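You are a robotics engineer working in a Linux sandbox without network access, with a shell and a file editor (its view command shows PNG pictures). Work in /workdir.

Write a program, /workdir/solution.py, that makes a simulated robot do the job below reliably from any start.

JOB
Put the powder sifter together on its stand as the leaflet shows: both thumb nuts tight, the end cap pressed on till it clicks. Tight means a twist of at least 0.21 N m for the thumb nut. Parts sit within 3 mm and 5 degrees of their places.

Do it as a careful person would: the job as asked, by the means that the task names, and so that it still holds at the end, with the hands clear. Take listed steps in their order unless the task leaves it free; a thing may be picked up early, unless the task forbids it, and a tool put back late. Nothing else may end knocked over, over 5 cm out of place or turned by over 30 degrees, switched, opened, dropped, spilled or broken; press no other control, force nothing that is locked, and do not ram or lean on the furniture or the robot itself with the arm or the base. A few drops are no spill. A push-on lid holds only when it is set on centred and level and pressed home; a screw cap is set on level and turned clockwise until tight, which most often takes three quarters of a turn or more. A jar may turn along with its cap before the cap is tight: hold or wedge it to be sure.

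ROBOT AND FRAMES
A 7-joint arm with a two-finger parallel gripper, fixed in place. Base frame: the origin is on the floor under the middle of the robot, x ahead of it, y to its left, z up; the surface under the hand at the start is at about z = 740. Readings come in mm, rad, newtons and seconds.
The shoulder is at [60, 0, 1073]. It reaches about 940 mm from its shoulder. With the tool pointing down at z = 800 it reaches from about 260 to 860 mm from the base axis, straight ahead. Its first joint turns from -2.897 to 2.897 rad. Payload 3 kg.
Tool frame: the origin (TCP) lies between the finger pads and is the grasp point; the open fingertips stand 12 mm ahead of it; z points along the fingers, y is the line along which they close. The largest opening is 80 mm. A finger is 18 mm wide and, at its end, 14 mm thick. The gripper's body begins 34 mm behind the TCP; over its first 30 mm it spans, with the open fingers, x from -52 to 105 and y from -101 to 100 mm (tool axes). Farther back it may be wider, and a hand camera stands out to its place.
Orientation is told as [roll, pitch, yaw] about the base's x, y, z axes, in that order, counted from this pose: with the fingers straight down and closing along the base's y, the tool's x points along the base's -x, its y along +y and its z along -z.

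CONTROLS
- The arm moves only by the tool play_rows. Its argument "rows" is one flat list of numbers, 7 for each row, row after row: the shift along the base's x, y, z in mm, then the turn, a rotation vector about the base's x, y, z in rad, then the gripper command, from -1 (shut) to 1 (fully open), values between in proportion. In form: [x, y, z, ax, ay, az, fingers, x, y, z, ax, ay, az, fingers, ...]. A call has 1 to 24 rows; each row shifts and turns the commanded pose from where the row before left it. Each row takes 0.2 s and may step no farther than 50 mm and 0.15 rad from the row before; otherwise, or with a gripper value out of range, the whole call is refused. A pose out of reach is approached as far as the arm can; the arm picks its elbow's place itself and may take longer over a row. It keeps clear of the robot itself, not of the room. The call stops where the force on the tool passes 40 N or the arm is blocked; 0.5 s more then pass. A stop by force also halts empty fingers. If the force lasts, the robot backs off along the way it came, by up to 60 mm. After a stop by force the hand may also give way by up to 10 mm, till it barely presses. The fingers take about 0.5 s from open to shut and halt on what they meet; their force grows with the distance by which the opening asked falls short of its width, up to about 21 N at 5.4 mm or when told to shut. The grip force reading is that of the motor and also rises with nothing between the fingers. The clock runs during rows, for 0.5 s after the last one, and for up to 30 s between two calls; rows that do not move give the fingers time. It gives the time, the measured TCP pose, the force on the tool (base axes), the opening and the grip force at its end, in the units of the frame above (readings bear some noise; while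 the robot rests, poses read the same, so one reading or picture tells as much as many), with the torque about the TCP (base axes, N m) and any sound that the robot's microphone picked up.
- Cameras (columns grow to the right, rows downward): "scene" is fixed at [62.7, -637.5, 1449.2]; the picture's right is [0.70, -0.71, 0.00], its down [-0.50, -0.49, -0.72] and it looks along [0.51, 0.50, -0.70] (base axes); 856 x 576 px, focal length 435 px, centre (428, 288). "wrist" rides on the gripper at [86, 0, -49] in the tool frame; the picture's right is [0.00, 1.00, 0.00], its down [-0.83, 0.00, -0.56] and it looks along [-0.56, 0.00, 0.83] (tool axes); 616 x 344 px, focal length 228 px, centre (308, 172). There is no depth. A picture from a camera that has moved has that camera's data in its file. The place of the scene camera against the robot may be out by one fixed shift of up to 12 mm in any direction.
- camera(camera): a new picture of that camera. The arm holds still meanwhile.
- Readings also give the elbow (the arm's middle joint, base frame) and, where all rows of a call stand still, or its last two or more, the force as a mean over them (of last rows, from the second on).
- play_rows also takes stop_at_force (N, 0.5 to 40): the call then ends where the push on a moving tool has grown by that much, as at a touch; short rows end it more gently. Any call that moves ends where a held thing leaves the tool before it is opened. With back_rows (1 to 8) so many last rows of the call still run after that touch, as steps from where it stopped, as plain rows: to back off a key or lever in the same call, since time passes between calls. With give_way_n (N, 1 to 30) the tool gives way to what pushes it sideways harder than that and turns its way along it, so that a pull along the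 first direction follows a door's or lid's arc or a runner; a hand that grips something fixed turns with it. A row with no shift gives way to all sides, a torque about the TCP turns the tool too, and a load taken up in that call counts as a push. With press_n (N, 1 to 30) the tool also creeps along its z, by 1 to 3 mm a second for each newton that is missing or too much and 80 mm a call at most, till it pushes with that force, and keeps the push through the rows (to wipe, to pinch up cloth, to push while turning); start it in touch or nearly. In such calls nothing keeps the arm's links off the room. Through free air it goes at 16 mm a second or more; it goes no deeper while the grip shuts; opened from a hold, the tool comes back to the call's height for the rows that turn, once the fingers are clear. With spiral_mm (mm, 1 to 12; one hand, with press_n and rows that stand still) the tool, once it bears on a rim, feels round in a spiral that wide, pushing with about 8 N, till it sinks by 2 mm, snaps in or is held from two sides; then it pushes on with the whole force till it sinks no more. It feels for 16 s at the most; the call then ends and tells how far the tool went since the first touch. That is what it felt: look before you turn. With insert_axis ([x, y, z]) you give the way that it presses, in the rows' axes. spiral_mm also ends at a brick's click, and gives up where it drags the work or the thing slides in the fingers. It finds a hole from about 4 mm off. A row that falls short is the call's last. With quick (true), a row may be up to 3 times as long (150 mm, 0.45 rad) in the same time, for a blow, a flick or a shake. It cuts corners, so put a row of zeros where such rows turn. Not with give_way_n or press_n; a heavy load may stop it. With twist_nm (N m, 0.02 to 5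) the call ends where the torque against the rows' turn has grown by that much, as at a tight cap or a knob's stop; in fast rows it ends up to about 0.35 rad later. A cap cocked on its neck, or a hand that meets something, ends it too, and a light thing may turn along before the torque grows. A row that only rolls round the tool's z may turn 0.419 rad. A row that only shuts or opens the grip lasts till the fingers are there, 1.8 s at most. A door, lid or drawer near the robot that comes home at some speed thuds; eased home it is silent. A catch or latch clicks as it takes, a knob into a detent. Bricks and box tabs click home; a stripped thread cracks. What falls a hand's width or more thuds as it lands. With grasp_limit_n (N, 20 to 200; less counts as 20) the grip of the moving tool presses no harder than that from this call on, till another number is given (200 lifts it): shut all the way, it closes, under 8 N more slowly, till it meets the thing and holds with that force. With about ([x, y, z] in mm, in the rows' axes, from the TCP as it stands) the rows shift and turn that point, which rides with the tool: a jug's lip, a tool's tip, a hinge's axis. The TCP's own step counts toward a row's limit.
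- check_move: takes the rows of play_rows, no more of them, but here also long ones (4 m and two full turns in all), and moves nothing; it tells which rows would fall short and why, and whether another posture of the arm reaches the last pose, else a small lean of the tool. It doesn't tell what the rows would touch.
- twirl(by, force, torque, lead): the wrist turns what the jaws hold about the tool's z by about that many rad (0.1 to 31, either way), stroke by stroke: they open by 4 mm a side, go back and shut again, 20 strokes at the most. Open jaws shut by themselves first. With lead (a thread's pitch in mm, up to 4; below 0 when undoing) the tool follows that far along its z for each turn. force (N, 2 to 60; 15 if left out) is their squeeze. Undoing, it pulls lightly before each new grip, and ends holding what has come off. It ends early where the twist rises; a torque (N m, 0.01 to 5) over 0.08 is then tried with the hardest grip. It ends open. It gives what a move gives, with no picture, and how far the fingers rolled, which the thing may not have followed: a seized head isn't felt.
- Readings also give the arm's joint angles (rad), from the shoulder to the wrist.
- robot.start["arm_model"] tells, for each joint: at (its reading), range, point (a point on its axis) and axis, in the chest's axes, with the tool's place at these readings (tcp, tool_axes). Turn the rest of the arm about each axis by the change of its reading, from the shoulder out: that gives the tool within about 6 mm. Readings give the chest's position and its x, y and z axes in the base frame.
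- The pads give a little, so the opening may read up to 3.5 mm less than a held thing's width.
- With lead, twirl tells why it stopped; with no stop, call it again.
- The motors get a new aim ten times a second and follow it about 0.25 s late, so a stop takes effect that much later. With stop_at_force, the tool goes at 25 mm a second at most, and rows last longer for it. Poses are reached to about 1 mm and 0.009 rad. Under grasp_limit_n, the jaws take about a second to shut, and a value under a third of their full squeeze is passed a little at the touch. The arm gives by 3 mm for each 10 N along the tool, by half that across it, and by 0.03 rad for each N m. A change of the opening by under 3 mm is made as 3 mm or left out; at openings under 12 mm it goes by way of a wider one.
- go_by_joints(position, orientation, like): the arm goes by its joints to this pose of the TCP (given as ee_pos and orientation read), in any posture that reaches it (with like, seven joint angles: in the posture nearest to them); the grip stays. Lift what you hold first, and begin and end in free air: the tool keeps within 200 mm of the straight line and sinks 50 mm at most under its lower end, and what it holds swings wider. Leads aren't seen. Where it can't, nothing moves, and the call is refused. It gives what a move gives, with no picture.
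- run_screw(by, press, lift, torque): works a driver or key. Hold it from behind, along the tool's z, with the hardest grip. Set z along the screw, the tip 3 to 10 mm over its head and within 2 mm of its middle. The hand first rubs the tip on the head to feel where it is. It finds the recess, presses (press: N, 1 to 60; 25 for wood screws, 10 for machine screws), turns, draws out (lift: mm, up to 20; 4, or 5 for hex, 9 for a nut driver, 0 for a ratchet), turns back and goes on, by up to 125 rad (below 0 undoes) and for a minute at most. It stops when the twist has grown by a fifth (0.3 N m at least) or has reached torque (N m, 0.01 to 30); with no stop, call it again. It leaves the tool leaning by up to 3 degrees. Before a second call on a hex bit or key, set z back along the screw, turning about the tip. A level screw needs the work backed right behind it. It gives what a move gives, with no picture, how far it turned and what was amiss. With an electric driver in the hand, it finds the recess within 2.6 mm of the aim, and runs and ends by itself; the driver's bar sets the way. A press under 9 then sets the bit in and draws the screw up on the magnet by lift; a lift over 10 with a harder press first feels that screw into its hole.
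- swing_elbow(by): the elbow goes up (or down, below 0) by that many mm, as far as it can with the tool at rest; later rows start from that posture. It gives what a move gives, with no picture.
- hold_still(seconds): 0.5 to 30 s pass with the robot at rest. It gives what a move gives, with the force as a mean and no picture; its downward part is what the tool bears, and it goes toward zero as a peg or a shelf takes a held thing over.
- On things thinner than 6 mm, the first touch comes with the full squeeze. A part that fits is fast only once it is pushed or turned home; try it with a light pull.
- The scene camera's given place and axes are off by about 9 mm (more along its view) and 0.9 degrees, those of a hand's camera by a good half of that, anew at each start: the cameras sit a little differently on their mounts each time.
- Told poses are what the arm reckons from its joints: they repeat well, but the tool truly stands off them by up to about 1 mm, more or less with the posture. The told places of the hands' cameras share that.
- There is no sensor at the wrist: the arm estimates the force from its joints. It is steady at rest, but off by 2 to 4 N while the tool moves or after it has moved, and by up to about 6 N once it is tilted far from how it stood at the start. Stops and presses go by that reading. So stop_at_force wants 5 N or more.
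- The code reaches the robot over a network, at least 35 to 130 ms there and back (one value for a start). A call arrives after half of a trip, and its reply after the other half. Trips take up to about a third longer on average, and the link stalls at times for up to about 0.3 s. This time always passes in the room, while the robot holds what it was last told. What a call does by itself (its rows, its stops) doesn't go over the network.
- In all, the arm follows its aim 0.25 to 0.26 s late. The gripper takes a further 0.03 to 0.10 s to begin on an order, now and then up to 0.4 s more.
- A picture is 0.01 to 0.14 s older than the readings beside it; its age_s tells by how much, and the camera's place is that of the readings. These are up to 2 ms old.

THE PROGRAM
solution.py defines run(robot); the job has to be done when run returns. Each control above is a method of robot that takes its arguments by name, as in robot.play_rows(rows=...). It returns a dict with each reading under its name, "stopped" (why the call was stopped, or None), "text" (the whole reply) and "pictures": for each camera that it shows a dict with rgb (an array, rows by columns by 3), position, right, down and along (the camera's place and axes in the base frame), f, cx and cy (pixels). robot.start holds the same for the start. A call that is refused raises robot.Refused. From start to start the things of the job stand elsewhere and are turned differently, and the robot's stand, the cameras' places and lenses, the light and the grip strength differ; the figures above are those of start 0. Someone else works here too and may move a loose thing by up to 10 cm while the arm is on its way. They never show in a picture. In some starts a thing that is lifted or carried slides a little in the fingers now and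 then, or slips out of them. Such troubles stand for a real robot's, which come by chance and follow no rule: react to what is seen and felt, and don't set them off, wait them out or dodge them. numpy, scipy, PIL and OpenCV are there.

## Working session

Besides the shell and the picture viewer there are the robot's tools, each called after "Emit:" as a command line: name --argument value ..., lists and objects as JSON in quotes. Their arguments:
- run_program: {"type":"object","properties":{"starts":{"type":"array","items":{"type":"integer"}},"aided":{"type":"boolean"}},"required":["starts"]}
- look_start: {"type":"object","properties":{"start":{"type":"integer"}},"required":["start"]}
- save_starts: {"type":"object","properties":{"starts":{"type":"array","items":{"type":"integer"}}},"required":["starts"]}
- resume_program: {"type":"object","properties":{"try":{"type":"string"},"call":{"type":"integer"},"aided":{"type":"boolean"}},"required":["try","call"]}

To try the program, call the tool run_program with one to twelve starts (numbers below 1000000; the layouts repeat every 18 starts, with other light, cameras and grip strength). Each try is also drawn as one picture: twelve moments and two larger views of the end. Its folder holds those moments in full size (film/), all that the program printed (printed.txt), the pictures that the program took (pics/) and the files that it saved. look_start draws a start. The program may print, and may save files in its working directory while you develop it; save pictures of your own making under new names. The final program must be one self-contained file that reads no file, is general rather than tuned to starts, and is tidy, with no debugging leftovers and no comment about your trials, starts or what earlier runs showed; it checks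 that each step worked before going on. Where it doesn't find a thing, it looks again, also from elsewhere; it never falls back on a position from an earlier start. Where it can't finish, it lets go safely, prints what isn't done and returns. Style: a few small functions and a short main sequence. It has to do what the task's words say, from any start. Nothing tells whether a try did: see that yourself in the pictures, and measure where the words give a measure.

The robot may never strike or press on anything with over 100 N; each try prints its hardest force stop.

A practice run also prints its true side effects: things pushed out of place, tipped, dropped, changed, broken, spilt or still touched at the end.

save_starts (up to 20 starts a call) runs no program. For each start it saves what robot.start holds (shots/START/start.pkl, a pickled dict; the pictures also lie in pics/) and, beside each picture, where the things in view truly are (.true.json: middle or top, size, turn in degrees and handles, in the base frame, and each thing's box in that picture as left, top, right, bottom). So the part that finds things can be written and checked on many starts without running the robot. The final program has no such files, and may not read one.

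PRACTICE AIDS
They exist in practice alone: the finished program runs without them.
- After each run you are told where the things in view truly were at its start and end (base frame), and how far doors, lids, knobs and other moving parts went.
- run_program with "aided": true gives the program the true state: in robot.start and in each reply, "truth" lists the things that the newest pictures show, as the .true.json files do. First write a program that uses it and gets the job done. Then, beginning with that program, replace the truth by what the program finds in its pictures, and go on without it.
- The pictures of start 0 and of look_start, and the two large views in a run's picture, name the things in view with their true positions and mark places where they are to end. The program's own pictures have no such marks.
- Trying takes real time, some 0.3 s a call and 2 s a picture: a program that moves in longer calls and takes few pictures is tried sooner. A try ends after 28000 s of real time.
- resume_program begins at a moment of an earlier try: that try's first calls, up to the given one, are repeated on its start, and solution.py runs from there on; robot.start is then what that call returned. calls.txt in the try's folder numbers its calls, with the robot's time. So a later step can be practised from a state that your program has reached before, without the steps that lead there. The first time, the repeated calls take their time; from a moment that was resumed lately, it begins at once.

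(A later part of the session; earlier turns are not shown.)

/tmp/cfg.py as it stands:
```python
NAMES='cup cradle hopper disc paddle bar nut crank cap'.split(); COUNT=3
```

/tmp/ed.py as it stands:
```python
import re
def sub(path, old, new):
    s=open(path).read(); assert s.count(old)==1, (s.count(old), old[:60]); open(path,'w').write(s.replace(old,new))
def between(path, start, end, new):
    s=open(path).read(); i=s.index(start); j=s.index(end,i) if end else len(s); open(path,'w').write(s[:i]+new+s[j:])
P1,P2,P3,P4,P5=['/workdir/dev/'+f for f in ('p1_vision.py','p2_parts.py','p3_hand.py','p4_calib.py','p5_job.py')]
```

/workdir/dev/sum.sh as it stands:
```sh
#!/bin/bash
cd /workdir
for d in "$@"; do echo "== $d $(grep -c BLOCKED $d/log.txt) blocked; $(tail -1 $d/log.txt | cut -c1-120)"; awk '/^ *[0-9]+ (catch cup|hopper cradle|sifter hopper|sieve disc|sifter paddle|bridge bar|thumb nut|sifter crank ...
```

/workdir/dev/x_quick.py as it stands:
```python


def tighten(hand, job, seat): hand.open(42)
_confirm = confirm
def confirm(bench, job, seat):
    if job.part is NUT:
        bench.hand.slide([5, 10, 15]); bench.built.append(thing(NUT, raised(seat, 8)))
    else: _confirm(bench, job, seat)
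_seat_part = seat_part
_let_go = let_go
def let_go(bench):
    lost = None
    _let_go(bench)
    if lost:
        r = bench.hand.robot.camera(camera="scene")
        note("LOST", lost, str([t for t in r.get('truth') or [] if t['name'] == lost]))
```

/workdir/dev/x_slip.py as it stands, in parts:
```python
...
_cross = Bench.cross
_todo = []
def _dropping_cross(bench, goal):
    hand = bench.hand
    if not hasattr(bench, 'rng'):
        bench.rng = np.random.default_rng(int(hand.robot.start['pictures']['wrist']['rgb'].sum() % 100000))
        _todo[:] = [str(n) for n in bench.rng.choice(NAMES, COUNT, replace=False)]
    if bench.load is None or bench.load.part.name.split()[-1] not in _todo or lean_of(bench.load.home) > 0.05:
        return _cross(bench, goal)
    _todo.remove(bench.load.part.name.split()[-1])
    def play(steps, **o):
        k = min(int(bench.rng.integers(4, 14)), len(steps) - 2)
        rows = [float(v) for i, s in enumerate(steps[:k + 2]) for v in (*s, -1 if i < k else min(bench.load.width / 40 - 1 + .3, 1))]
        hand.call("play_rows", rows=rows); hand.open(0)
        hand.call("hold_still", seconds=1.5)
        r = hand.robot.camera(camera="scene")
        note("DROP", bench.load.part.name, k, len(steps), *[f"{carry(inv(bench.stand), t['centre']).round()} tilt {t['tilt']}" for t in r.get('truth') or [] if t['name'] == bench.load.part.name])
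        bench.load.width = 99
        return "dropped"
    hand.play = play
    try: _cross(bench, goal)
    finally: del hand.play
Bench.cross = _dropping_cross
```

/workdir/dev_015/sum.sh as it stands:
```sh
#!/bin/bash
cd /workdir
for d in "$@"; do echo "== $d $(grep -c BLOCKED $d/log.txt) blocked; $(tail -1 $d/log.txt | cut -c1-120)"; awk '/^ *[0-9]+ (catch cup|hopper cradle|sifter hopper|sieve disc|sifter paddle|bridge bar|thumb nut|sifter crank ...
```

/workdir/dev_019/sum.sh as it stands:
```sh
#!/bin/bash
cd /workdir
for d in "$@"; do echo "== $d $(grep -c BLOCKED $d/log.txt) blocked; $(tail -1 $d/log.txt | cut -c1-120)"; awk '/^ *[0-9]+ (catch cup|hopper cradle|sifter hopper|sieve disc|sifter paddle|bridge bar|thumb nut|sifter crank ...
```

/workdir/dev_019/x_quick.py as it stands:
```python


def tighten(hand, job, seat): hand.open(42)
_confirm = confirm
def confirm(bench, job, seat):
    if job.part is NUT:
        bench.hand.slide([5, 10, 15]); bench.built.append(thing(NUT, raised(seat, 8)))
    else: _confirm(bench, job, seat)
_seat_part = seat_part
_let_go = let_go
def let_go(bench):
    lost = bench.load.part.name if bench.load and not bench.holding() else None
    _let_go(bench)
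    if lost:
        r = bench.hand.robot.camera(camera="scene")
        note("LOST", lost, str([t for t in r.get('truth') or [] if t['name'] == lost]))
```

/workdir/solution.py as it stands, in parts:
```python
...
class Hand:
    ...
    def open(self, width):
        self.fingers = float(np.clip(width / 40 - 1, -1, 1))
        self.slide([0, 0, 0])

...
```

Emit:
run_program --starts '[124,125,126,128,129,132,134,135]' --aided true

```text
start 124: the program ran to its end; ended at 677 s after 401 calls; force stops 0; side effects: none; picture: runs/024_start124/film.png
truly, at the start (base frame, mm): catch cup middle [201.0, 484.0, 770.0], turned 38.0 degrees; hopper cradle middle [266.0, 678.0, 746.0], turned -153.0 degrees; sifter hopper middle [1.0, 665.0, 776.0], turned 50.0 degrees; sieve disc middle [580.0, 390.0, 759.0], turned -73.0 degrees; sifter paddle middle [546.0, 216.0, 788.0], turned -40.0 degrees; bridge bar middle [787.0, 306.0, 746.0], turned -22.0 degrees; sifter crank middle [591.0, 89.0, 759.0], turned -109.0 degrees; thumb nut middle [540.0, 536.0, 748.0], turned 137.0 degrees; thumb nut middle [485.0, 566.0, 748.0], turned 48.0 degrees; end cap middle [748.0, 471.0, 748.0], turned -49.0 degrees; peg block middle [546.0, 216.0, 754.0], turned -40.0 degrees
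truly, at the end (base frame, mm): catch cup middle [361.0, 459.0, 782.0], turned 83.0 degrees; hopper cradle middle [361.0, 460.0, 851.0], turned -45.0 degrees; sifter hopper middle [143.0, 585.0, 776.0], turned 51.0 degrees; sieve disc middle [580.0, 390.0, 759.0], turned -73.0 degrees; sifter paddle middle [546.0, 216.0, 788.0], turned -40.0 degrees; bridge bar middle [787.0, 306.0, 746.0], turned -22.0 degrees; sifter crank middle [591.0, 89.0, 759.0], turned -109.0 degrees; thumb nut middle [540.0, 536.0, 748.0], turned 137.0 degrees; thumb nut middle [485.0, 566.0, 748.0], turned 48.0 degrees; end cap middle [748.0, 471.0, 748.0], turned -49.0 degrees

start 125: the program ran to its end; ended at 813 s after 446 calls; force stops 0; side effects: none; picture: runs/024_start125/film.png
truly, at the start (base frame, mm): catch cup middle [383.0, 299.0, 770.0], turned 8.0 degrees; hopper cradle middle [587.0, 322.0, 746.0], turned 138.0 degrees; sifter hopper middle [442.0, 537.0, 776.0], turned 62.0 degrees; sieve disc middle [374.0, -10.0, 759.0], turned -161.0 degrees; sifter paddle middle [378.0, -179.0, 788.0], turned -108.0 degrees; bridge bar middle [589.0, -13.0, 746.0], turned 100.0 degrees; sifter crank middle [500.0, -250.0, 759.0], turned -122.0 degrees; thumb nut middle [471.0, -5.0, 748.0], turned -163.0 degrees; thumb nut middle [408.0, 373.0, 748.0], turned -166.0 degrees; end cap middle [717.0, -10.0, 748.0], turned 141.0 degrees
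truly, at the end (base frame, mm): catch cup middle [480.0, 170.0, 782.0], turned -38.0 degrees; hopper cradle middle [481.0, 170.0, 851.0], turned 90.0 degrees; sifter hopper middle [481.0, 171.0, 864.0], turned 47.0 degrees; sieve disc middle [481.0, 170.0, 880.0], turned -146.0 degrees; sifter paddle middle [409.0, -72.0, 776.0], turned -102.0 degrees; bridge bar middle [589.0, -13.0, 746.0], turned 100.0 degrees; sifter crank middle [500.0, -250.0, 759.0], turned -122.0 degrees; thumb nut middle [471.0, -5.0, 748.0], turned -163.0 degrees; thumb nut middle [408.0, 373.0, 748.0], turned -166.0 degrees; end cap middle [717.0, -10.0, 748.0], turned 141.0 degrees; peg block middle [378.0, -179.0, 754.0], turned -108.0 degrees

start 126: the program ran to its end; ended at 696 s after 391 calls; force stops 0; side effects: none; picture: runs/024_start126/film.png
truly, at the start (base frame, mm): catch cup middle [488.0, -234.0, 770.0], turned 143.0 degrees; hopper cradle middle [792.0, -119.0, 746.0], turned 26.0 degrees; sifter hopper middle [616.0, -91.0, 776.0], turned -55.0 degrees; sieve disc middle [316.0, -409.0, 759.0], turned -107.0 degrees; sifter paddle middle [352.0, -531.0, 788.0], turned -126.0 degrees; bridge bar middle [566.0, -616.0, 746.0], turned 81.0 degrees; sifter crank middle [468.0, -508.0, 759.0], turned 80.0 degrees; thumb nut middle [412.0, -363.0, 748.0], turned -26.0 degrees; thumb nut middle [643.0, -408.0, 748.0], turned -103.0 degrees; end cap middle [424.0, -452.0, 748.0], turned -51.0 degrees; peg block middle [352.0, -531.0, 754.0], turned -126.0 degrees
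truly, at the end (base frame, mm): catch cup middle [601.0, -291.0, 782.0], turned -129.0 degrees; hopper cradle middle [651.0, -208.0, 756.0], turned 27.0 degrees; sifter hopper middle [616.0, -91.0, 776.0], turned -55.0 degrees; sieve disc middle [316.0, -409.0, 759.0], turned -107.0 degrees; sifter paddle middle [352.0, -531.0, 788.0], turned -126.0 degrees; bridge bar middle [566.0, -616.0, 746.0], turned 81.0 degrees; sifter crank middle [468.0, -508.0, 759.0], turned 80.0 degrees; thumb nut middle [412.0, -363.0, 748.0], turned -26.0 degrees; thumb nut middle [643.0, -408.0, 748.0], turned -103.0 degrees; end cap middle [424.0, -452.0, 748.0], turned -51.0 degrees; leaflet middle [885.0, -432.0, 873.0], turned -138.0 degrees; peg block middle [352.0, -531.0, 754.0], turned -126.0 degrees

start 128: the program ran to its end; ended at 716 s after 408 calls; force stops 0; side effects: none; picture: runs/024_start128/film.png
truly, at the start (base frame, mm): catch cup middle [92.0, 491.0, 770.0], turned 50.0 degrees; hopper cradle middle [181.0, 752.0, 746.0], turned 117.0 degrees; sifter hopper middle [68.0, 637.0, 776.0], turned 27.0 degrees; sieve disc middle [526.0, 399.0, 759.0], turned -21.0 degrees; sifter paddle middle [466.0, 183.0, 788.0], turned -79.0 degrees; bridge bar middle [618.0, 425.0, 746.0], turned 136.0 degrees; sifter crank middle [428.0, 627.0, 759.0], turned -49.0 degrees; thumb nut middle [342.0, 569.0, 748.0], turned 159.0 degrees; thumb nut middle [184.0, 594.0, 748.0], turned -95.0 degrees; end cap middle [315.0, 313.0, 748.0], turned -143.0 degrees
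truly, at the end (base frame, mm): catch cup middle [290.0, 460.0, 782.0], turned 35.0 degrees; hopper cradle middle [290.0, 461.0, 851.0], turned 135.0 degrees; sifter hopper middle [92.0, 465.0, 783.0], turned -28.0 degrees; sieve disc middle [526.0, 399.0, 759.0], turned -21.0 degrees; sifter paddle middle [466.0, 183.0, 788.0], turned -79.0 degrees; bridge bar middle [618.0, 425.0, 746.0], turned 136.0 degrees; sifter crank middle [428.0, 627.0, 759.0], turned -49.0 degrees; thumb nut middle [342.0, 569.0, 748.0], turned 159.0 degrees; thumb nut middle [372.0, 731.0, 748.0], turned -176.0 degrees; end cap middle [315.0, 313.0, 748.0], turned -143.0 degrees

start 129: the program ran to its end; ended at 732 s after 409 calls; force stops 0; side effects: none; picture: runs/024_start129/film.png
truly, at the start (base frame, mm): catch cup middle [418.0, 542.0, 770.0], turned -122.0 degrees; hopper cradle middle [230.0, 729.0, 746.0], turned 177.0 degrees; sifter hopper middle [91.0, 636.0, 776.0], turned 146.0 degrees; sieve disc middle [454.0, 396.0, 759.0], turned 65.0 degrees; sifter paddle middle [515.0, 271.0, 788.0], turned -50.0 degrees; bridge bar middle [618.0, 309.0, 746.0], turned 152.0 degrees; sifter crank middle [401.0, 300.0, 759.0], turned 45.0 degrees; thumb nut middle [318.0, 265.0, 748.0], turned 37.0 degrees; thumb nut middle [363.0, 362.0, 748.0], turned 169.0 degrees; end cap middle [160.0, 435.0, 748.0], turned 35.0 degrees
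truly, at the end (base frame, mm): catch cup middle [290.0, 530.0, 782.0], turned -32.0 degrees; hopper cradle middle [290.0, 530.0, 851.0], turned 135.0 degrees; sifter hopper middle [-63.0, 801.0, 783.0], turned 42.0 degrees; sieve disc middle [454.0, 396.0, 759.0], turned 65.0 degrees; sifter paddle middle [515.0, 271.0, 788.0], turned -50.0 degrees; bridge bar middle [618.0, 309.0, 746.0], turned 152.0 degrees; sifter crank middle [401.0, 300.0, 759.0], turned 45.0 degrees; thumb nut middle [318.0, 265.0, 748.0], turned 37.0 degrees; thumb nut middle [363.0, 362.0, 748.0], turned 169.0 degrees; end cap middle [160.0, 435.0, 748.0], turned 35.0 degrees

start 132: the program ran to its end; ended at 808 s after 372 calls; force stops 0; side effects: none; picture: runs/024_start132/film.png
truly, at the start (base frame, mm): catch cup middle [176.0, 517.0, 770.0], turned 179.0 degrees; hopper cradle middle [229.0, 723.0, 746.0], turned -50.0 degrees; sifter hopper middle [51.0, 666.0, 776.0], turned -109.0 degrees; sieve disc middle [511.0, 486.0, 759.0], turned 171.0 degrees; sifter paddle middle [453.0, 265.0, 788.0], turned -14.0 degrees; bridge bar middle [694.0, 418.0, 746.0], turned 173.0 degrees; sifter crank middle [432.0, 666.0, 759.0], turned -36.0 degrees; thumb nut middle [189.0, 424.0, 748.0], turned 80.0 degrees; thumb nut middle [532.0, 371.0, 748.0], turned 19.0 degrees; end cap middle [327.0, 301.0, 748.0], turned 141.0 degrees; peg block middle [453.0, 265.0, 754.0], turned -14.0 degrees
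truly, at the end (base frame, mm): catch cup middle [205.0, 601.0, 768.0], turned 161.0 degrees; hopper cradle middle [229.0, 723.0, 746.0], turned -50.0 degrees; sifter hopper middle [51.0, 666.0, 776.0], turned -109.0 degrees; sieve disc middle [511.0, 486.0, 759.0], turned 171.0 degrees; bridge bar middle [694.0, 418.0, 746.0], turned 173.0 degrees; sifter crank middle [432.0, 666.0, 759.0], turned -36.0 degrees; thumb nut middle [189.0, 424.0, 748.0], turned 80.0 degrees; thumb nut middle [532.0, 371.0, 748.0], turned 19.0 degrees

start 134: the program ran to its end; ended at 871 s after 452 calls; force stops 0; side effects: none; picture: runs/024_start134/film.png
truly, at the start (base frame, mm): catch cup middle [200.0, 364.0, 770.0], turned 141.0 degrees; hopper cradle middle [256.0, 612.0, 746.0], turned 18.0 degrees; sifter hopper middle [73.0, 511.0, 776.0], turned 135.0 degrees; sieve disc middle [727.0, 245.0, 759.0], turned -12.0 degrees; sifter paddle middle [494.0, 256.0, 788.0], turned -32.0 degrees; bridge bar middle [621.0, 373.0, 746.0], turned 131.0 degrees; sifter crank middle [491.0, 526.0, 759.0], turned 81.0 degrees; thumb nut middle [313.0, 281.0, 748.0], turned -65.0 degrees; thumb nut middle [420.0, 556.0, 748.0], turned 38.0 degrees; end cap middle [599.0, 151.0, 748.0], turned -25.0 degrees; peg block middle [494.0, 256.0, 754.0], turned -32.0 degrees
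truly, at the end (base frame, mm): catch cup middle [326.0, 424.0, 782.0], turned 140.0 degrees; hopper cradle middle [325.0, 425.0, 851.0], turned 135.0 degrees; sifter hopper middle [-18.0, 531.0, 776.0], turned 14.0 degrees; sieve disc middle [727.0, 245.0, 759.0], turned -12.0 degrees; sifter paddle middle [494.0, 256.0, 788.0], turned -32.0 degrees; bridge bar middle [621.0, 373.0, 746.0], turned 131.0 degrees; sifter crank middle [491.0, 526.0, 759.0], turned 81.0 degrees; thumb nut middle [420.0, 556.0, 748.0], turned 38.0 degrees; end cap middle [599.0, 151.0, 748.0], turned -25.0 degrees; peg block middle [494.0, 256.0, 754.0], turned -32.0 degrees

start 135: the program ran to its end; ended at 718 s after 415 calls; force stops 0; side effects: none; picture: runs/024_start135/film.png
truly, at the start (base frame, mm): catch cup middle [75.0, 577.0, 770.0], turned 123.0 degrees; hopper cradle middle [179.0, 773.0, 746.0], turned -43.0 degrees; sifter hopper middle [-3.0, 688.0, 776.0], turned 171.0 degrees; sieve disc middle [465.0, 491.0, 759.0], turned 121.0 degrees; sifter paddle middle [425.0, 133.0, 788.0], turned -35.0 degrees; bridge bar middle [668.0, 243.0, 746.0], turned 64.0 degrees; sifter crank middle [399.0, 597.0, 759.0], turned -155.0 degrees; thumb nut middle [95.0, 485.0, 748.0], turned -171.0 degrees; thumb nut middle [333.0, 675.0, 748.0], turned 146.0 degrees; end cap middle [507.0, 395.0, 748.0], turned 32.0 degrees; peg block middle [425.0, 133.0, 754.0], turned -35.0 degrees
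truly, at the end (base frame, mm): catch cup middle [290.0, 461.0, 782.0], turned 105.0 degrees; hopper cradle middle [290.0, 460.0, 851.0], turned -45.0 degrees; sifter hopper middle [127.0, 575.0, 780.0], turned 136.0 degrees; sieve disc middle [465.0, 491.0, 759.0], turned 121.0 degrees; sifter crank middle [399.0, 597.0, 759.0], turned -155.0 degrees; thumb nut middle [95.0, 485.0, 748.0], turned -171.0 degrees; thumb nut middle [333.0, 675.0, 748.0], turned 146.0 degrees; leaflet middle [521.0, 692.0, 873.0], turned -45.0 degrees
```

```bash
cd /workdir; N=12 W=150 dev/sum.sh runs/024_*
```

```text
== runs/024_start124 0 blocked; 
hopper RecursionError: maximum recursion depth exceeded
== runs/024_start125 0 blocked; 
paddle RecursionError: maximum recursion depth exceeded
== runs/024_start126 0 blocked; 
cradle RecursionError: maximum recursion depth exceeded
== runs/024_start128 0 blocked; 
hopper RecursionError: maximum recursion depth exceeded
== runs/024_start129 0 blocked; 
hopper RecursionError: maximum recursion depth exceeded
== runs/024_start132 0 blocked; 
cup RecursionError: maximum recursion depth exceeded
== runs/024_start134 0 blocked; 
cradle 62 held [0.7 0.3 -0.0 -1.9] [0.2 -0.0 -0.2 -2.9] 0.37 0.87 SLID
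cradle 63 TROUBLE the arm was stopped on its way (stopped in row 7: the held thing left the tool; the commanded pose is now the measured one)
hopper RecursionError: maximum recursion depth exceeded
== runs/024_start135 0 blocked; 
cup 40 MOVED [-52.1 -19.1 -0.2]
hopper RecursionError: maximum recursion depth exceeded
```

```bash
cd /workdir; python - <<'EOF'
exec(open('/tmp/ed.py').read())
sub('dev/x_slip.py',"        k = min(","        del hand.play\n        k = min(")
sub('dev/x_slip.py',"    try: _cross(bench, goal)\n    finally: del hand.play\n","    _cross(bench, goal)\n")
EOF
rm -rf runs/024_*/pics runs/024_*/rec.pkl; dev/build.sh dev/x_quick.py /tmp/cfg.py dev/x_slip.py dev/rec.py; python -m py_compile solution.py
```

```text
(no output)
```

Emit:
run_program --starts '[124,125,126,128,129,132,134,135]' --aided true

```text
start 124: the program ran to its end; ended at 1036 s after 533 calls; force stops 0; side effects: none; picture: runs/025_start124/film.png
truly, at the start (base frame, mm): catch cup middle [201.0, 484.0, 770.0], turned 38.0 degrees; hopper cradle middle [266.0, 678.0, 746.0], turned -153.0 degrees; sifter hopper middle [1.0, 665.0, 776.0], turned 50.0 degrees; sieve disc middle [580.0, 390.0, 759.0], turned -73.0 degrees; sifter paddle middle [546.0, 216.0, 788.0], turned -40.0 degrees; bridge bar middle [787.0, 306.0, 746.0], turned -22.0 degrees; sifter crank middle [591.0, 89.0, 759.0], turned -109.0 degrees; thumb nut middle [540.0, 536.0, 748.0], turned 137.0 degrees; thumb nut middle [485.0, 566.0, 748.0], turned 48.0 degrees; end cap middle [748.0, 471.0, 748.0], turned -49.0 degrees; peg block middle [546.0, 216.0, 754.0], turned -40.0 degrees
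truly, at the end (base frame, mm): catch cup middle [361.0, 460.0, 782.0], turned 82.0 degrees; hopper cradle middle [361.0, 459.0, 851.0], turned -45.0 degrees; sifter hopper middle [361.0, 460.0, 864.0], turned 46.0 degrees; sieve disc middle [361.0, 459.0, 880.0], turned -27.0 degrees; sifter paddle middle [362.0, 460.0, 902.0], turned -45.0 degrees; bridge bar middle [361.0, 460.0, 911.0], turned 135.0 degrees; sifter crank middle [377.0, 444.0, 937.0], turned -45.0 degrees; thumb nut middle [417.0, 403.0, 932.0], turned -124.0 degrees; thumb nut middle [304.0, 516.0, 932.0], turned 93.0 degrees; end cap middle [361.0, 460.0, 939.0], turned -163.0 degrees; leaflet middle [629.0, 709.0, 873.0], turned -38.0 degrees

start 125: the program ran to its end; ended at 1278 s after 550 calls; force stops 0; side effects: none; picture: runs/025_start125/film.png
truly, at the start (base frame, mm): catch cup middle [383.0, 299.0, 770.0], turned 8.0 degrees; hopper cradle middle [587.0, 322.0, 746.0], turned 138.0 degrees; sifter hopper middle [442.0, 537.0, 776.0], turned 62.0 degrees; sieve disc middle [374.0, -10.0, 759.0], turned -161.0 degrees; sifter paddle middle [378.0, -179.0, 788.0], turned -108.0 degrees; bridge bar middle [589.0, -13.0, 746.0], turned 100.0 degrees; sifter crank middle [500.0, -250.0, 759.0], turned -122.0 degrees; thumb nut middle [471.0, -5.0, 748.0], turned -163.0 degrees; thumb nut middle [408.0, 373.0, 748.0], turned -166.0 degrees; end cap middle [717.0, -10.0, 748.0], turned 141.0 degrees
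truly, at the end (base frame, mm): catch cup middle [480.0, 169.0, 782.0], turned -37.0 degrees; hopper cradle middle [481.0, 170.0, 851.0], turned 90.0 degrees; sifter hopper middle [481.0, 171.0, 864.0], turned 62.0 degrees; sieve disc middle [480.0, 170.0, 880.0], turned -146.0 degrees; sifter paddle middle [480.0, 170.0, 902.0], turned -90.0 degrees; bridge bar middle [480.0, 171.0, 911.0], turned 90.0 degrees; sifter crank middle [500.0, -250.0, 759.0], turned -122.0 degrees; thumb nut middle [476.0, 144.0, 925.0], turned -145.0 degrees; thumb nut middle [408.0, 373.0, 748.0], turned -166.0 degrees; end cap middle [717.0, -10.0, 748.0], turned 141.0 degrees; sealed citric acid tub middle [880.0, -290.0, 804.0], turned -90.0 degrees

start 126: the program ran to its end; ended at 523 s after 189 calls; force stops 2, the hardest at 49 N; side effects: none; picture: runs/025_start126/film.png
truly, at the start (base frame, mm): catch cup middle [488.0, -234.0, 770.0], turned 143.0 degrees; hopper cradle middle [792.0, -119.0, 746.0], turned 26.0 degrees; sifter hopper middle [616.0, -91.0, 776.0], turned -55.0 degrees; sieve disc middle [316.0, -409.0, 759.0], turned -107.0 degrees; sifter paddle middle [352.0, -531.0, 788.0], turned -126.0 degrees; bridge bar middle [566.0, -616.0, 746.0], turned 81.0 degrees; sifter crank middle [468.0, -508.0, 759.0], turned 80.0 degrees; thumb nut middle [412.0, -363.0, 748.0], turned -26.0 degrees; thumb nut middle [643.0, -408.0, 748.0], turned -103.0 degrees; end cap middle [424.0, -452.0, 748.0], turned -51.0 degrees; peg block middle [352.0, -531.0, 754.0], turned -126.0 degrees
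truly, at the end (base frame, mm): catch cup middle [600.0, -290.0, 782.0], turned 174.0 degrees; hopper cradle middle [670.0, -235.0, 758.0], turned 82.0 degrees; sifter hopper middle [616.0, -91.0, 776.0], turned -55.0 degrees; sieve disc middle [316.0, -409.0, 759.0], turned -107.0 degrees; sifter paddle middle [352.0, -531.0, 788.0], turned -126.0 degrees; bridge bar middle [566.0, -616.0, 746.0], turned 81.0 degrees; sifter crank middle [468.0, -508.0, 759.0], turned 80.0 degrees; thumb nut middle [412.0, -363.0, 748.0], turned -26.0 degrees; thumb nut middle [643.0, -408.0, 748.0], turned -103.0 degrees; end cap middle [424.0, -452.0, 748.0], turned -51.0 degrees; leaflet middle [885.0, -432.0, 873.0], turned -138.0 degrees

start 128: the program ran to its end; ended at 823 s after 311 calls; force stops 0; side effects: none; picture: runs/025_start128/film.png
truly, at the start (base frame, mm): catch cup middle [92.0, 491.0, 770.0], turned 50.0 degrees; hopper cradle middle [181.0, 752.0, 746.0], turned 117.0 degrees; sifter hopper middle [68.0, 637.0, 776.0], turned 27.0 degrees; sieve disc middle [526.0, 399.0, 759.0], turned -21.0 degrees; sifter paddle middle [466.0, 183.0, 788.0], turned -79.0 degrees; bridge bar middle [618.0, 425.0, 746.0], turned 136.0 degrees; sifter crank middle [428.0, 627.0, 759.0], turned -49.0 degrees; thumb nut middle [342.0, 569.0, 748.0], turned 159.0 degrees; thumb nut middle [184.0, 594.0, 748.0], turned -95.0 degrees; end cap middle [315.0, 313.0, 748.0], turned -143.0 degrees
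truly, at the end (base frame, mm): catch cup middle [289.0, 460.0, 782.0], turned 79.0 degrees; hopper cradle middle [289.0, 460.0, 851.0], turned 135.0 degrees; sifter hopper middle [140.0, 588.0, 783.0], turned -25.0 degrees; sieve disc middle [526.0, 399.0, 759.0], turned -21.0 degrees; sifter paddle middle [466.0, 183.0, 788.0], turned -79.0 degrees; bridge bar middle [618.0, 425.0, 746.0], turned 136.0 degrees; sifter crank middle [428.0, 627.0, 759.0], turned -49.0 degrees; thumb nut middle [342.0, 569.0, 748.0], turned 159.0 degrees; end cap middle [315.0, 313.0, 748.0], turned -143.0 degrees; leaflet middle [524.0, 733.0, 873.0], turned -46.0 degrees

start 129: the program ran to its end; ended at 801 s after 427 calls; force stops 0; side effects: none; picture: runs/025_start129/film.png
truly, at the start (base frame, mm): catch cup middle [418.0, 542.0, 770.0], turned -122.0 degrees; hopper cradle middle [230.0, 729.0, 746.0], turned 177.0 degrees; sifter hopper middle [91.0, 636.0, 776.0], turned 146.0 degrees; sieve disc middle [454.0, 396.0, 759.0], turned 65.0 degrees; sifter paddle middle [515.0, 271.0, 788.0], turned -50.0 degrees; bridge bar middle [618.0, 309.0, 746.0], turned 152.0 degrees; sifter crank middle [401.0, 300.0, 759.0], turned 45.0 degrees; thumb nut middle [318.0, 265.0, 748.0], turned 37.0 degrees; thumb nut middle [363.0, 362.0, 748.0], turned 169.0 degrees; end cap middle [160.0, 435.0, 748.0], turned 35.0 degrees
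truly, at the end (base frame, mm): catch cup middle [290.0, 531.0, 782.0], turned -32.0 degrees; hopper cradle middle [290.0, 531.0, 851.0], turned 135.0 degrees; sifter hopper middle [291.0, 531.0, 864.0], turned -118.0 degrees; sieve disc middle [291.0, 530.0, 880.0], turned 35.0 degrees; bridge bar middle [290.0, 530.0, 911.0], turned -45.0 degrees; sifter crank middle [306.0, 515.0, 937.0], turned -45.0 degrees; thumb nut middle [346.0, 474.0, 932.0], turned 119.0 degrees; thumb nut middle [233.0, 587.0, 932.0], turned -157.0 degrees; end cap middle [291.0, 530.0, 938.0], turned 65.0 degrees; leaflet middle [507.0, 813.0, 873.0], turned -33.0 degrees

start 132: the program ran to its end; ended at 1162 s after 464 calls; force stops 0; side effects: none; picture: runs/025_start132/film.png
truly, at the start (base frame, mm): catch cup middle [176.0, 517.0, 770.0], turned 179.0 degrees; hopper cradle middle [229.0, 723.0, 746.0], turned -50.0 degrees; sifter hopper middle [51.0, 666.0, 776.0], turned -109.0 degrees; sieve disc middle [511.0, 486.0, 759.0], turned 171.0 degrees; sifter paddle middle [453.0, 265.0, 788.0], turned -14.0 degrees; bridge bar middle [694.0, 418.0, 746.0], turned 173.0 degrees; sifter crank middle [432.0, 666.0, 759.0], turned -36.0 degrees; thumb nut middle [189.0, 424.0, 748.0], turned 80.0 degrees; thumb nut middle [532.0, 371.0, 748.0], turned 19.0 degrees; end cap middle [327.0, 301.0, 748.0], turned 141.0 degrees; peg block middle [453.0, 265.0, 754.0], turned -14.0 degrees
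truly, at the end (base frame, mm): catch cup middle [325.0, 496.0, 782.0], turned -88.0 degrees; hopper cradle middle [326.0, 495.0, 851.0], turned -45.0 degrees; sifter hopper middle [326.0, 495.0, 864.0], turned -108.0 degrees; sieve disc middle [356.0, 492.0, 919.0], turned -151.0 degrees; sifter paddle middle [453.0, 265.0, 788.0], turned -14.0 degrees; bridge bar middle [694.0, 418.0, 746.0], turned 173.0 degrees; sifter crank middle [432.0, 666.0, 759.0], turned -36.0 degrees; thumb nut middle [189.0, 424.0, 748.0], turned 80.0 degrees; thumb nut middle [532.0, 371.0, 748.0], turned 19.0 degrees; end cap middle [327.0, 301.0, 748.0], turned 141.0 degrees; peg block middle [453.0, 265.0, 754.0], turned -14.0 degrees; leaflet middle [577.0, 775.0, 873.0], turned -41.0 degrees; sealed citric acid tub middle [933.0, 453.0, 804.0], turned -45.0 degrees

start 134: the program ran to its end; ended at 1190 s after 601 calls; force stops 0; side effects: sf cap on the floor; picture: runs/025_start134/film.png
truly, at the start (base frame, mm): catch cup middle [200.0, 364.0, 770.0], turned 141.0 degrees; hopper cradle middle [256.0, 612.0, 746.0], turned 18.0 degrees; sifter hopper middle [73.0, 511.0, 776.0], turned 135.0 degrees; sieve disc middle [727.0, 245.0, 759.0], turned -12.0 degrees; sifter paddle middle [494.0, 256.0, 788.0], turned -32.0 degrees; bridge bar middle [621.0, 373.0, 746.0], turned 131.0 degrees; sifter crank middle [491.0, 526.0, 759.0], turned 81.0 degrees; thumb nut middle [313.0, 281.0, 748.0], turned -65.0 degrees; thumb nut middle [420.0, 556.0, 748.0], turned 38.0 degrees; end cap middle [599.0, 151.0, 748.0], turned -25.0 degrees; peg block middle [494.0, 256.0, 754.0], turned -32.0 degrees
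truly, at the end (base frame, mm): catch cup middle [325.0, 423.0, 782.0], turned 141.0 degrees; hopper cradle middle [326.0, 424.0, 851.0], turned 135.0 degrees; sifter hopper middle [326.0, 425.0, 864.0], turned 179.0 degrees; sieve disc middle [325.0, 424.0, 880.0], turned 45.0 degrees; sifter paddle middle [326.0, 425.0, 902.0], turned -45.0 degrees; bridge bar middle [325.0, 425.0, 911.0], turned 135.0 degrees; sifter crank middle [340.0, 409.0, 937.0], turned -45.0 degrees; thumb nut middle [382.0, 368.0, 932.0], turned 1.0 degrees; thumb nut middle [269.0, 481.0, 932.0], turned 71.0 degrees; peg block middle [494.0, 256.0, 754.0], turned -32.0 degrees

start 135: the program ran to its end; ended at 843 s after 311 calls; force stops 0; side effects: sf hopper on the floor; picture: runs/025_start135/film.png
truly, at the start (base frame, mm): catch cup middle [75.0, 577.0, 770.0], turned 123.0 degrees; hopper cradle middle [179.0, 773.0, 746.0], turned -43.0 degrees; sifter hopper middle [-3.0, 688.0, 776.0], turned 171.0 degrees; sieve disc middle [465.0, 491.0, 759.0], turned 121.0 degrees; sifter paddle middle [425.0, 133.0, 788.0], turned -35.0 degrees; bridge bar middle [668.0, 243.0, 746.0], turned 64.0 degrees; sifter crank middle [399.0, 597.0, 759.0], turned -155.0 degrees; thumb nut middle [95.0, 485.0, 748.0], turned -171.0 degrees; thumb nut middle [333.0, 675.0, 748.0], turned 146.0 degrees; end cap middle [507.0, 395.0, 748.0], turned 32.0 degrees; peg block middle [425.0, 133.0, 754.0], turned -35.0 degrees
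truly, at the end (base frame, mm): catch cup middle [289.0, 460.0, 782.0], turned 108.0 degrees; hopper cradle middle [289.0, 460.0, 851.0], turned -46.0 degrees; sifter hopper middle [-601.0, 283.0, 36.0], turned 9.0 degrees; sieve disc middle [465.0, 491.0, 759.0], turned 121.0 degrees; sifter paddle middle [425.0, 133.0, 788.0], turned -35.0 degrees; bridge bar middle [668.0, 243.0, 746.0], turned 64.0 degrees; sifter crank middle [399.0, 597.0, 759.0], turned -155.0 degrees; thumb nut middle [95.0, 485.0, 748.0], turned -171.0 degrees; thumb nut middle [333.0, 675.0, 748.0], turned 146.0 degrees; end cap middle [507.0, 395.0, 748.0], turned 32.0 degrees
```

```bash
cd /workdir; for d in runs/025_*; do echo "== $d $(tail -1 $d/log.txt | cut -c1-90)"; grep -E 'DROP|TROUBLE|inspected|RIGHT|strays|Error' $d/log.txt | sed 's/  */ /g' | cut -c1-130 | awk 'NR<=13'; done
```

```text
== runs/025_start124 The sifter is put together.
 87 DROP sifter hopper 9 19 [-223. -61. 37.] tilt 0
 87 TROUBLE the arm was stopped on its way (dropped)
 99 strays sifter hopper [152. 587.]0.32 [825. 294.]0.22 [847. 277.]0.20 [864. 94.]0.19
106 inspected sifter hopper [158.5 573.8 739.2] 0.11 0.95
117 TROUBLE the arm was stopped on its way (stopped in row 8: the held thing left the tool; the commanded pose is now the measured
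132 strays sifter hopper [146. 631.]0.37 [864. 94.]0.18 [828. 296.]0.18 [849. 287.]0.17
140 inspected sifter hopper [130.9 656.3 756.2] 49.25 0.91
140 RIGHTING sifter hopper
151 TROUBLE the arm was stopped on its way (stopped in row 5: the held thing left the tool; the commanded pose is now the measured
166 strays sifter hopper [ 95. 610.]0.35 [821. 289.]0.31 [753. 319.]0.20 [851. 281.]0.19
175 inspected sifter hopper [101.2 604.4 739.0] 0.04 0.97
187 TROUBLE the arm was stopped on its way (stopped in row 4: the held thing left the tool; the commanded pose is now the measured
208 strays sifter hopper [789. 304.]0.41 [ 44. 656.]0.36 [717. 334.]0.26 [858. 92.]0.21
== runs/025_start125 Stopped: the hand cannot get at the fallen thumb nut. Not done: thumb nut, thumb nut, sift
135 DROP sifter paddle 7 17 [259. -75. 35.] tilt 0
135 TROUBLE the arm was stopped on its way (dropped)
157 strays sifter paddle [405. -91.]0.42 [612. -61.]0.11 [ 265. -457.]0.09 [ 231. -259.]0.06
165 inspected sifter paddle [405.3 -88.4 740.2] 0.33 0.75
200 DROP bridge bar 10 12 [-26. 187. 5.] tilt 0
200 TROUBLE the arm was stopped on its way (dropped)
222 strays bridge bar [669. 197.]0.42 [789. 335.]0.05 [792. 407.]0.04 [810. 126.]0.00
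230 inspected bridge bar [667.4 196.3 741.1] 2.27 0.84
265 DROP thumb nut 9 13 [ 26. -4. 184.] tilt 0 [-203. -72. 7.] tilt 0
265 TROUBLE the arm was stopped on its way (dropped)
288 strays thumb nut [480. 59.]0.79 [483. 281.]0.66 [534. 188.]0.52 [ 631. -442.]0.33
295 inspected thumb nut [481.5 85.3 754.4] 95.09 0.44
302 inspected thumb nut [480.1 279.8 756.4] 175.99 0.43
== runs/025_start126 Stopped: the fingers do not get round the fallen hopper cradle. Not done: hopper cradle, s
 73 DROP hopper cradle 9 14 [-87. 10. 18.] tilt 0
 73 TROUBLE the arm was stopped on its way (dropped)
 94 strays hopper cradle [ 686. -226.]0.36 [ 572. -523.]0.03 [ 587. -525.]0.03
102 inspected hopper cradle [670.4 -233.4 752.9] 3.77 0.49
102 RIGHTING hopper cradle
108 TROUBLE the fingers do not get round the fallen hopper cradle
111 TROUBLE the arm was stopped on its way (stopped in row 2: the force on the tool passed its limit at 48 N (the readings are fro
133 strays hopper cradle [ 688. -224.]0.37
141 inspected hopper cradle [670.7 -233.4 752.8] 4.04 0.49
141 RIGHTING hopper cradle
148 TROUBLE the fingers do not get round the fallen hopper cradle
151 TROUBLE the arm was stopped on its way (stopped in row 2: the force on the tool passed its limit at 49 N (the readings are fro
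173 strays hopper cradle [ 688. -224.]0.37
== runs/025_start128 Stopped: the arm does not get where it should. Not done: sifter hopper, sieve disc, sifter
 70 TROUBLE the hopper cradle is not in the fingers
 93 strays hopper cradle [180. 755.]0.50 [673. 391.]0.09 [569. 491.]0.06 [609. 607.]0.00
101 inspected hopper cradle [178.6 752.8 740.4] 0.24 0.86
134 DROP sifter hopper 7 16 [-196. -15. 43.] tilt 90
134 TROUBLE the arm was stopped on its way (dropped)
156 strays sifter hopper [620. 410.]0.55 [145. 604.]0.33 [740. 37.]0.18 [561. 478.]0.13
164 inspected sifter hopper [123.6 556.3 783.1] 90.01 0.87
164 RIGHTING sifter hopper
169 TROUBLE the arm does not get where it should
191 strays sifter hopper [595. 440.]0.58 [145. 604.]0.33 [740. 37.]0.18 [457. 208.]0.13
199 inspected sifter hopper [123.4 556.2 783.4] 90.11 0.86
199 RIGHTING sifter hopper
204 TROUBLE the arm does not get where it should
== runs/025_start129 The sifter is put together.
 85 DROP sifter hopper 7 14 [143. -35. 40.] tilt 49
 85 TROUBLE the arm was stopped on its way (dropped)
107 strays sifter hopper [614. 316.]0.61 [366. 399.]0.24 [795. 170.]0.20 [391. 760.]0.09
114 inspected sifter hopper [366.6 432.1 757.3] 49.09 0.79
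114 RIGHTING sifter hopper
136 inspected sifter hopper [61.8 655.3 740.1] 0.16 0.80
207 DROP bridge bar 7 28 [336. 65. 6.] tilt 0
207 TROUBLE the arm was stopped on its way (dropped)
229 strays bridge bar [576. 338.]0.42
237 inspected bridge bar [573.0 339.3 740.3] 0.63 0.82
272 DROP thumb nut 5 15 [ 206. -166. 8.] tilt 0 [185. -66. 8.] tilt 0
272 TROUBLE the arm was stopped on its way (dropped)
294 strays thumb nut [315. 577.]0.84 [211. 609.]0.80 [368. 452.]0.80 [317. 265.]0.63
== runs/025_start132 Stopped: the hand cannot get at the fallen sieve disc. Not done: sieve disc, sifter paddle
 49 DROP catch cup 5 16 [-101. -94. 30.] tilt 0
 49 TROUBLE the arm was stopped on its way (dropped)
 72 strays catch cup [186. 508.]0.61 [858. 182.]0.44 [735. 13.]0.19 [-100. 739.]0.14
 79 inspected catch cup [189.6 500.1 739.6] 0.50 0.82
151 DROP sieve disc 10 13 [ 23. 19. 179.] tilt 0
151 TROUBLE the arm was stopped on its way (dropped)
173 strays sieve disc [860. 176.]0.36 [739. 8.]0.36 [-105. 726.]0.20 [326. 495.]0.13
181 inspected sieve disc [909.7 440.8 770.5] 137.17 0.49
188 inspected sieve disc [887.1 147.0 770.5] 137.03 0.21
196 inspected sieve disc [765.7 3.4 771.0] 140.47 0.22
206 inspected sieve disc [-133.6 703.3 769.7] 137.28 0.19
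213 inspected sieve disc [321.7 487.7 772.4] 138.24 0.55
213 RIGHTING sieve disc
== runs/025_start134 Stopped: the end cap is not to be seen. Not done: end cap.
 90 DROP sifter hopper 8 15 [-295. -194. 35.] tilt 180
 90 TROUBLE the arm was stopped on its way (dropped)
112 strays sifter hopper [591. 402.]0.27 [-23. 491.]0.18 [567. 430.]0.17 [785. 10.]0.17
119 inspected sifter hopper [-20.8 495.8 812.3] 179.70 0.78
119 RIGHTING sifter hopper
143 inspected sifter hopper [163.4 646.4 783.3] 90.03 0.79
143 RIGHTING sifter hopper
164 inspected sifter hopper [161.3 643.1 757.0] 49.17 0.82
164 RIGHTING sifter hopper
187 inspected sifter hopper [185.4 637.8 740.7] 0.11 0.89
269 TROUBLE the arm was stopped on its way (stopped in row 4: the held thing left the tool; the commanded pose is now the measured
290 strays bridge bar [620. 377.]0.42 [509. 656.]0.04 [713. 487.]0.01
299 inspected bridge bar [620.1 375.9 740.4] 1.50 0.91
== runs/025_start135 Stopped: the sifter hopper is not to be seen. Not done: sifter hopper, sieve disc, sifter 
 88 DROP sifter hopper 12 18 [-503. -756. -704.] tilt 180
 88 TROUBLE the arm was stopped on its way (dropped)
110 strays sifter hopper [658. 246.]0.48 [755. 51.]0.18 [435. 113.]0.11 [446. 141.]0.10
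119 inspected sifter hopper [640.4 226.2 783.6] 90.44 0.09
126 inspected sifter hopper [799.9 2.9 783.2] 87.50 0.21
126 TROUBLE the sifter hopper is not to be seen
149 strays sifter hopper [673. 274.]0.41 [639. 206.]0.22 [753. 49.]0.17 [381. 580.]0.14
158 inspected sifter hopper [698.0 224.4 757.6] 49.99 0.10
167 inspected sifter hopper [692.5 172.3 767.3] 65.61 0.13
174 inspected sifter hopper [761.0 55.8 782.1] 90.11 0.13
182 inspected sifter hopper [369.1 561.5 758.1] 51.36 0.35
182 TROUBLE the sifter hopper is not to be seen
205 strays sifter hopper [660. 248.]0.54 [439. 122.]0.19 [755. 51.]0.18 [450. 627.]0.08
```

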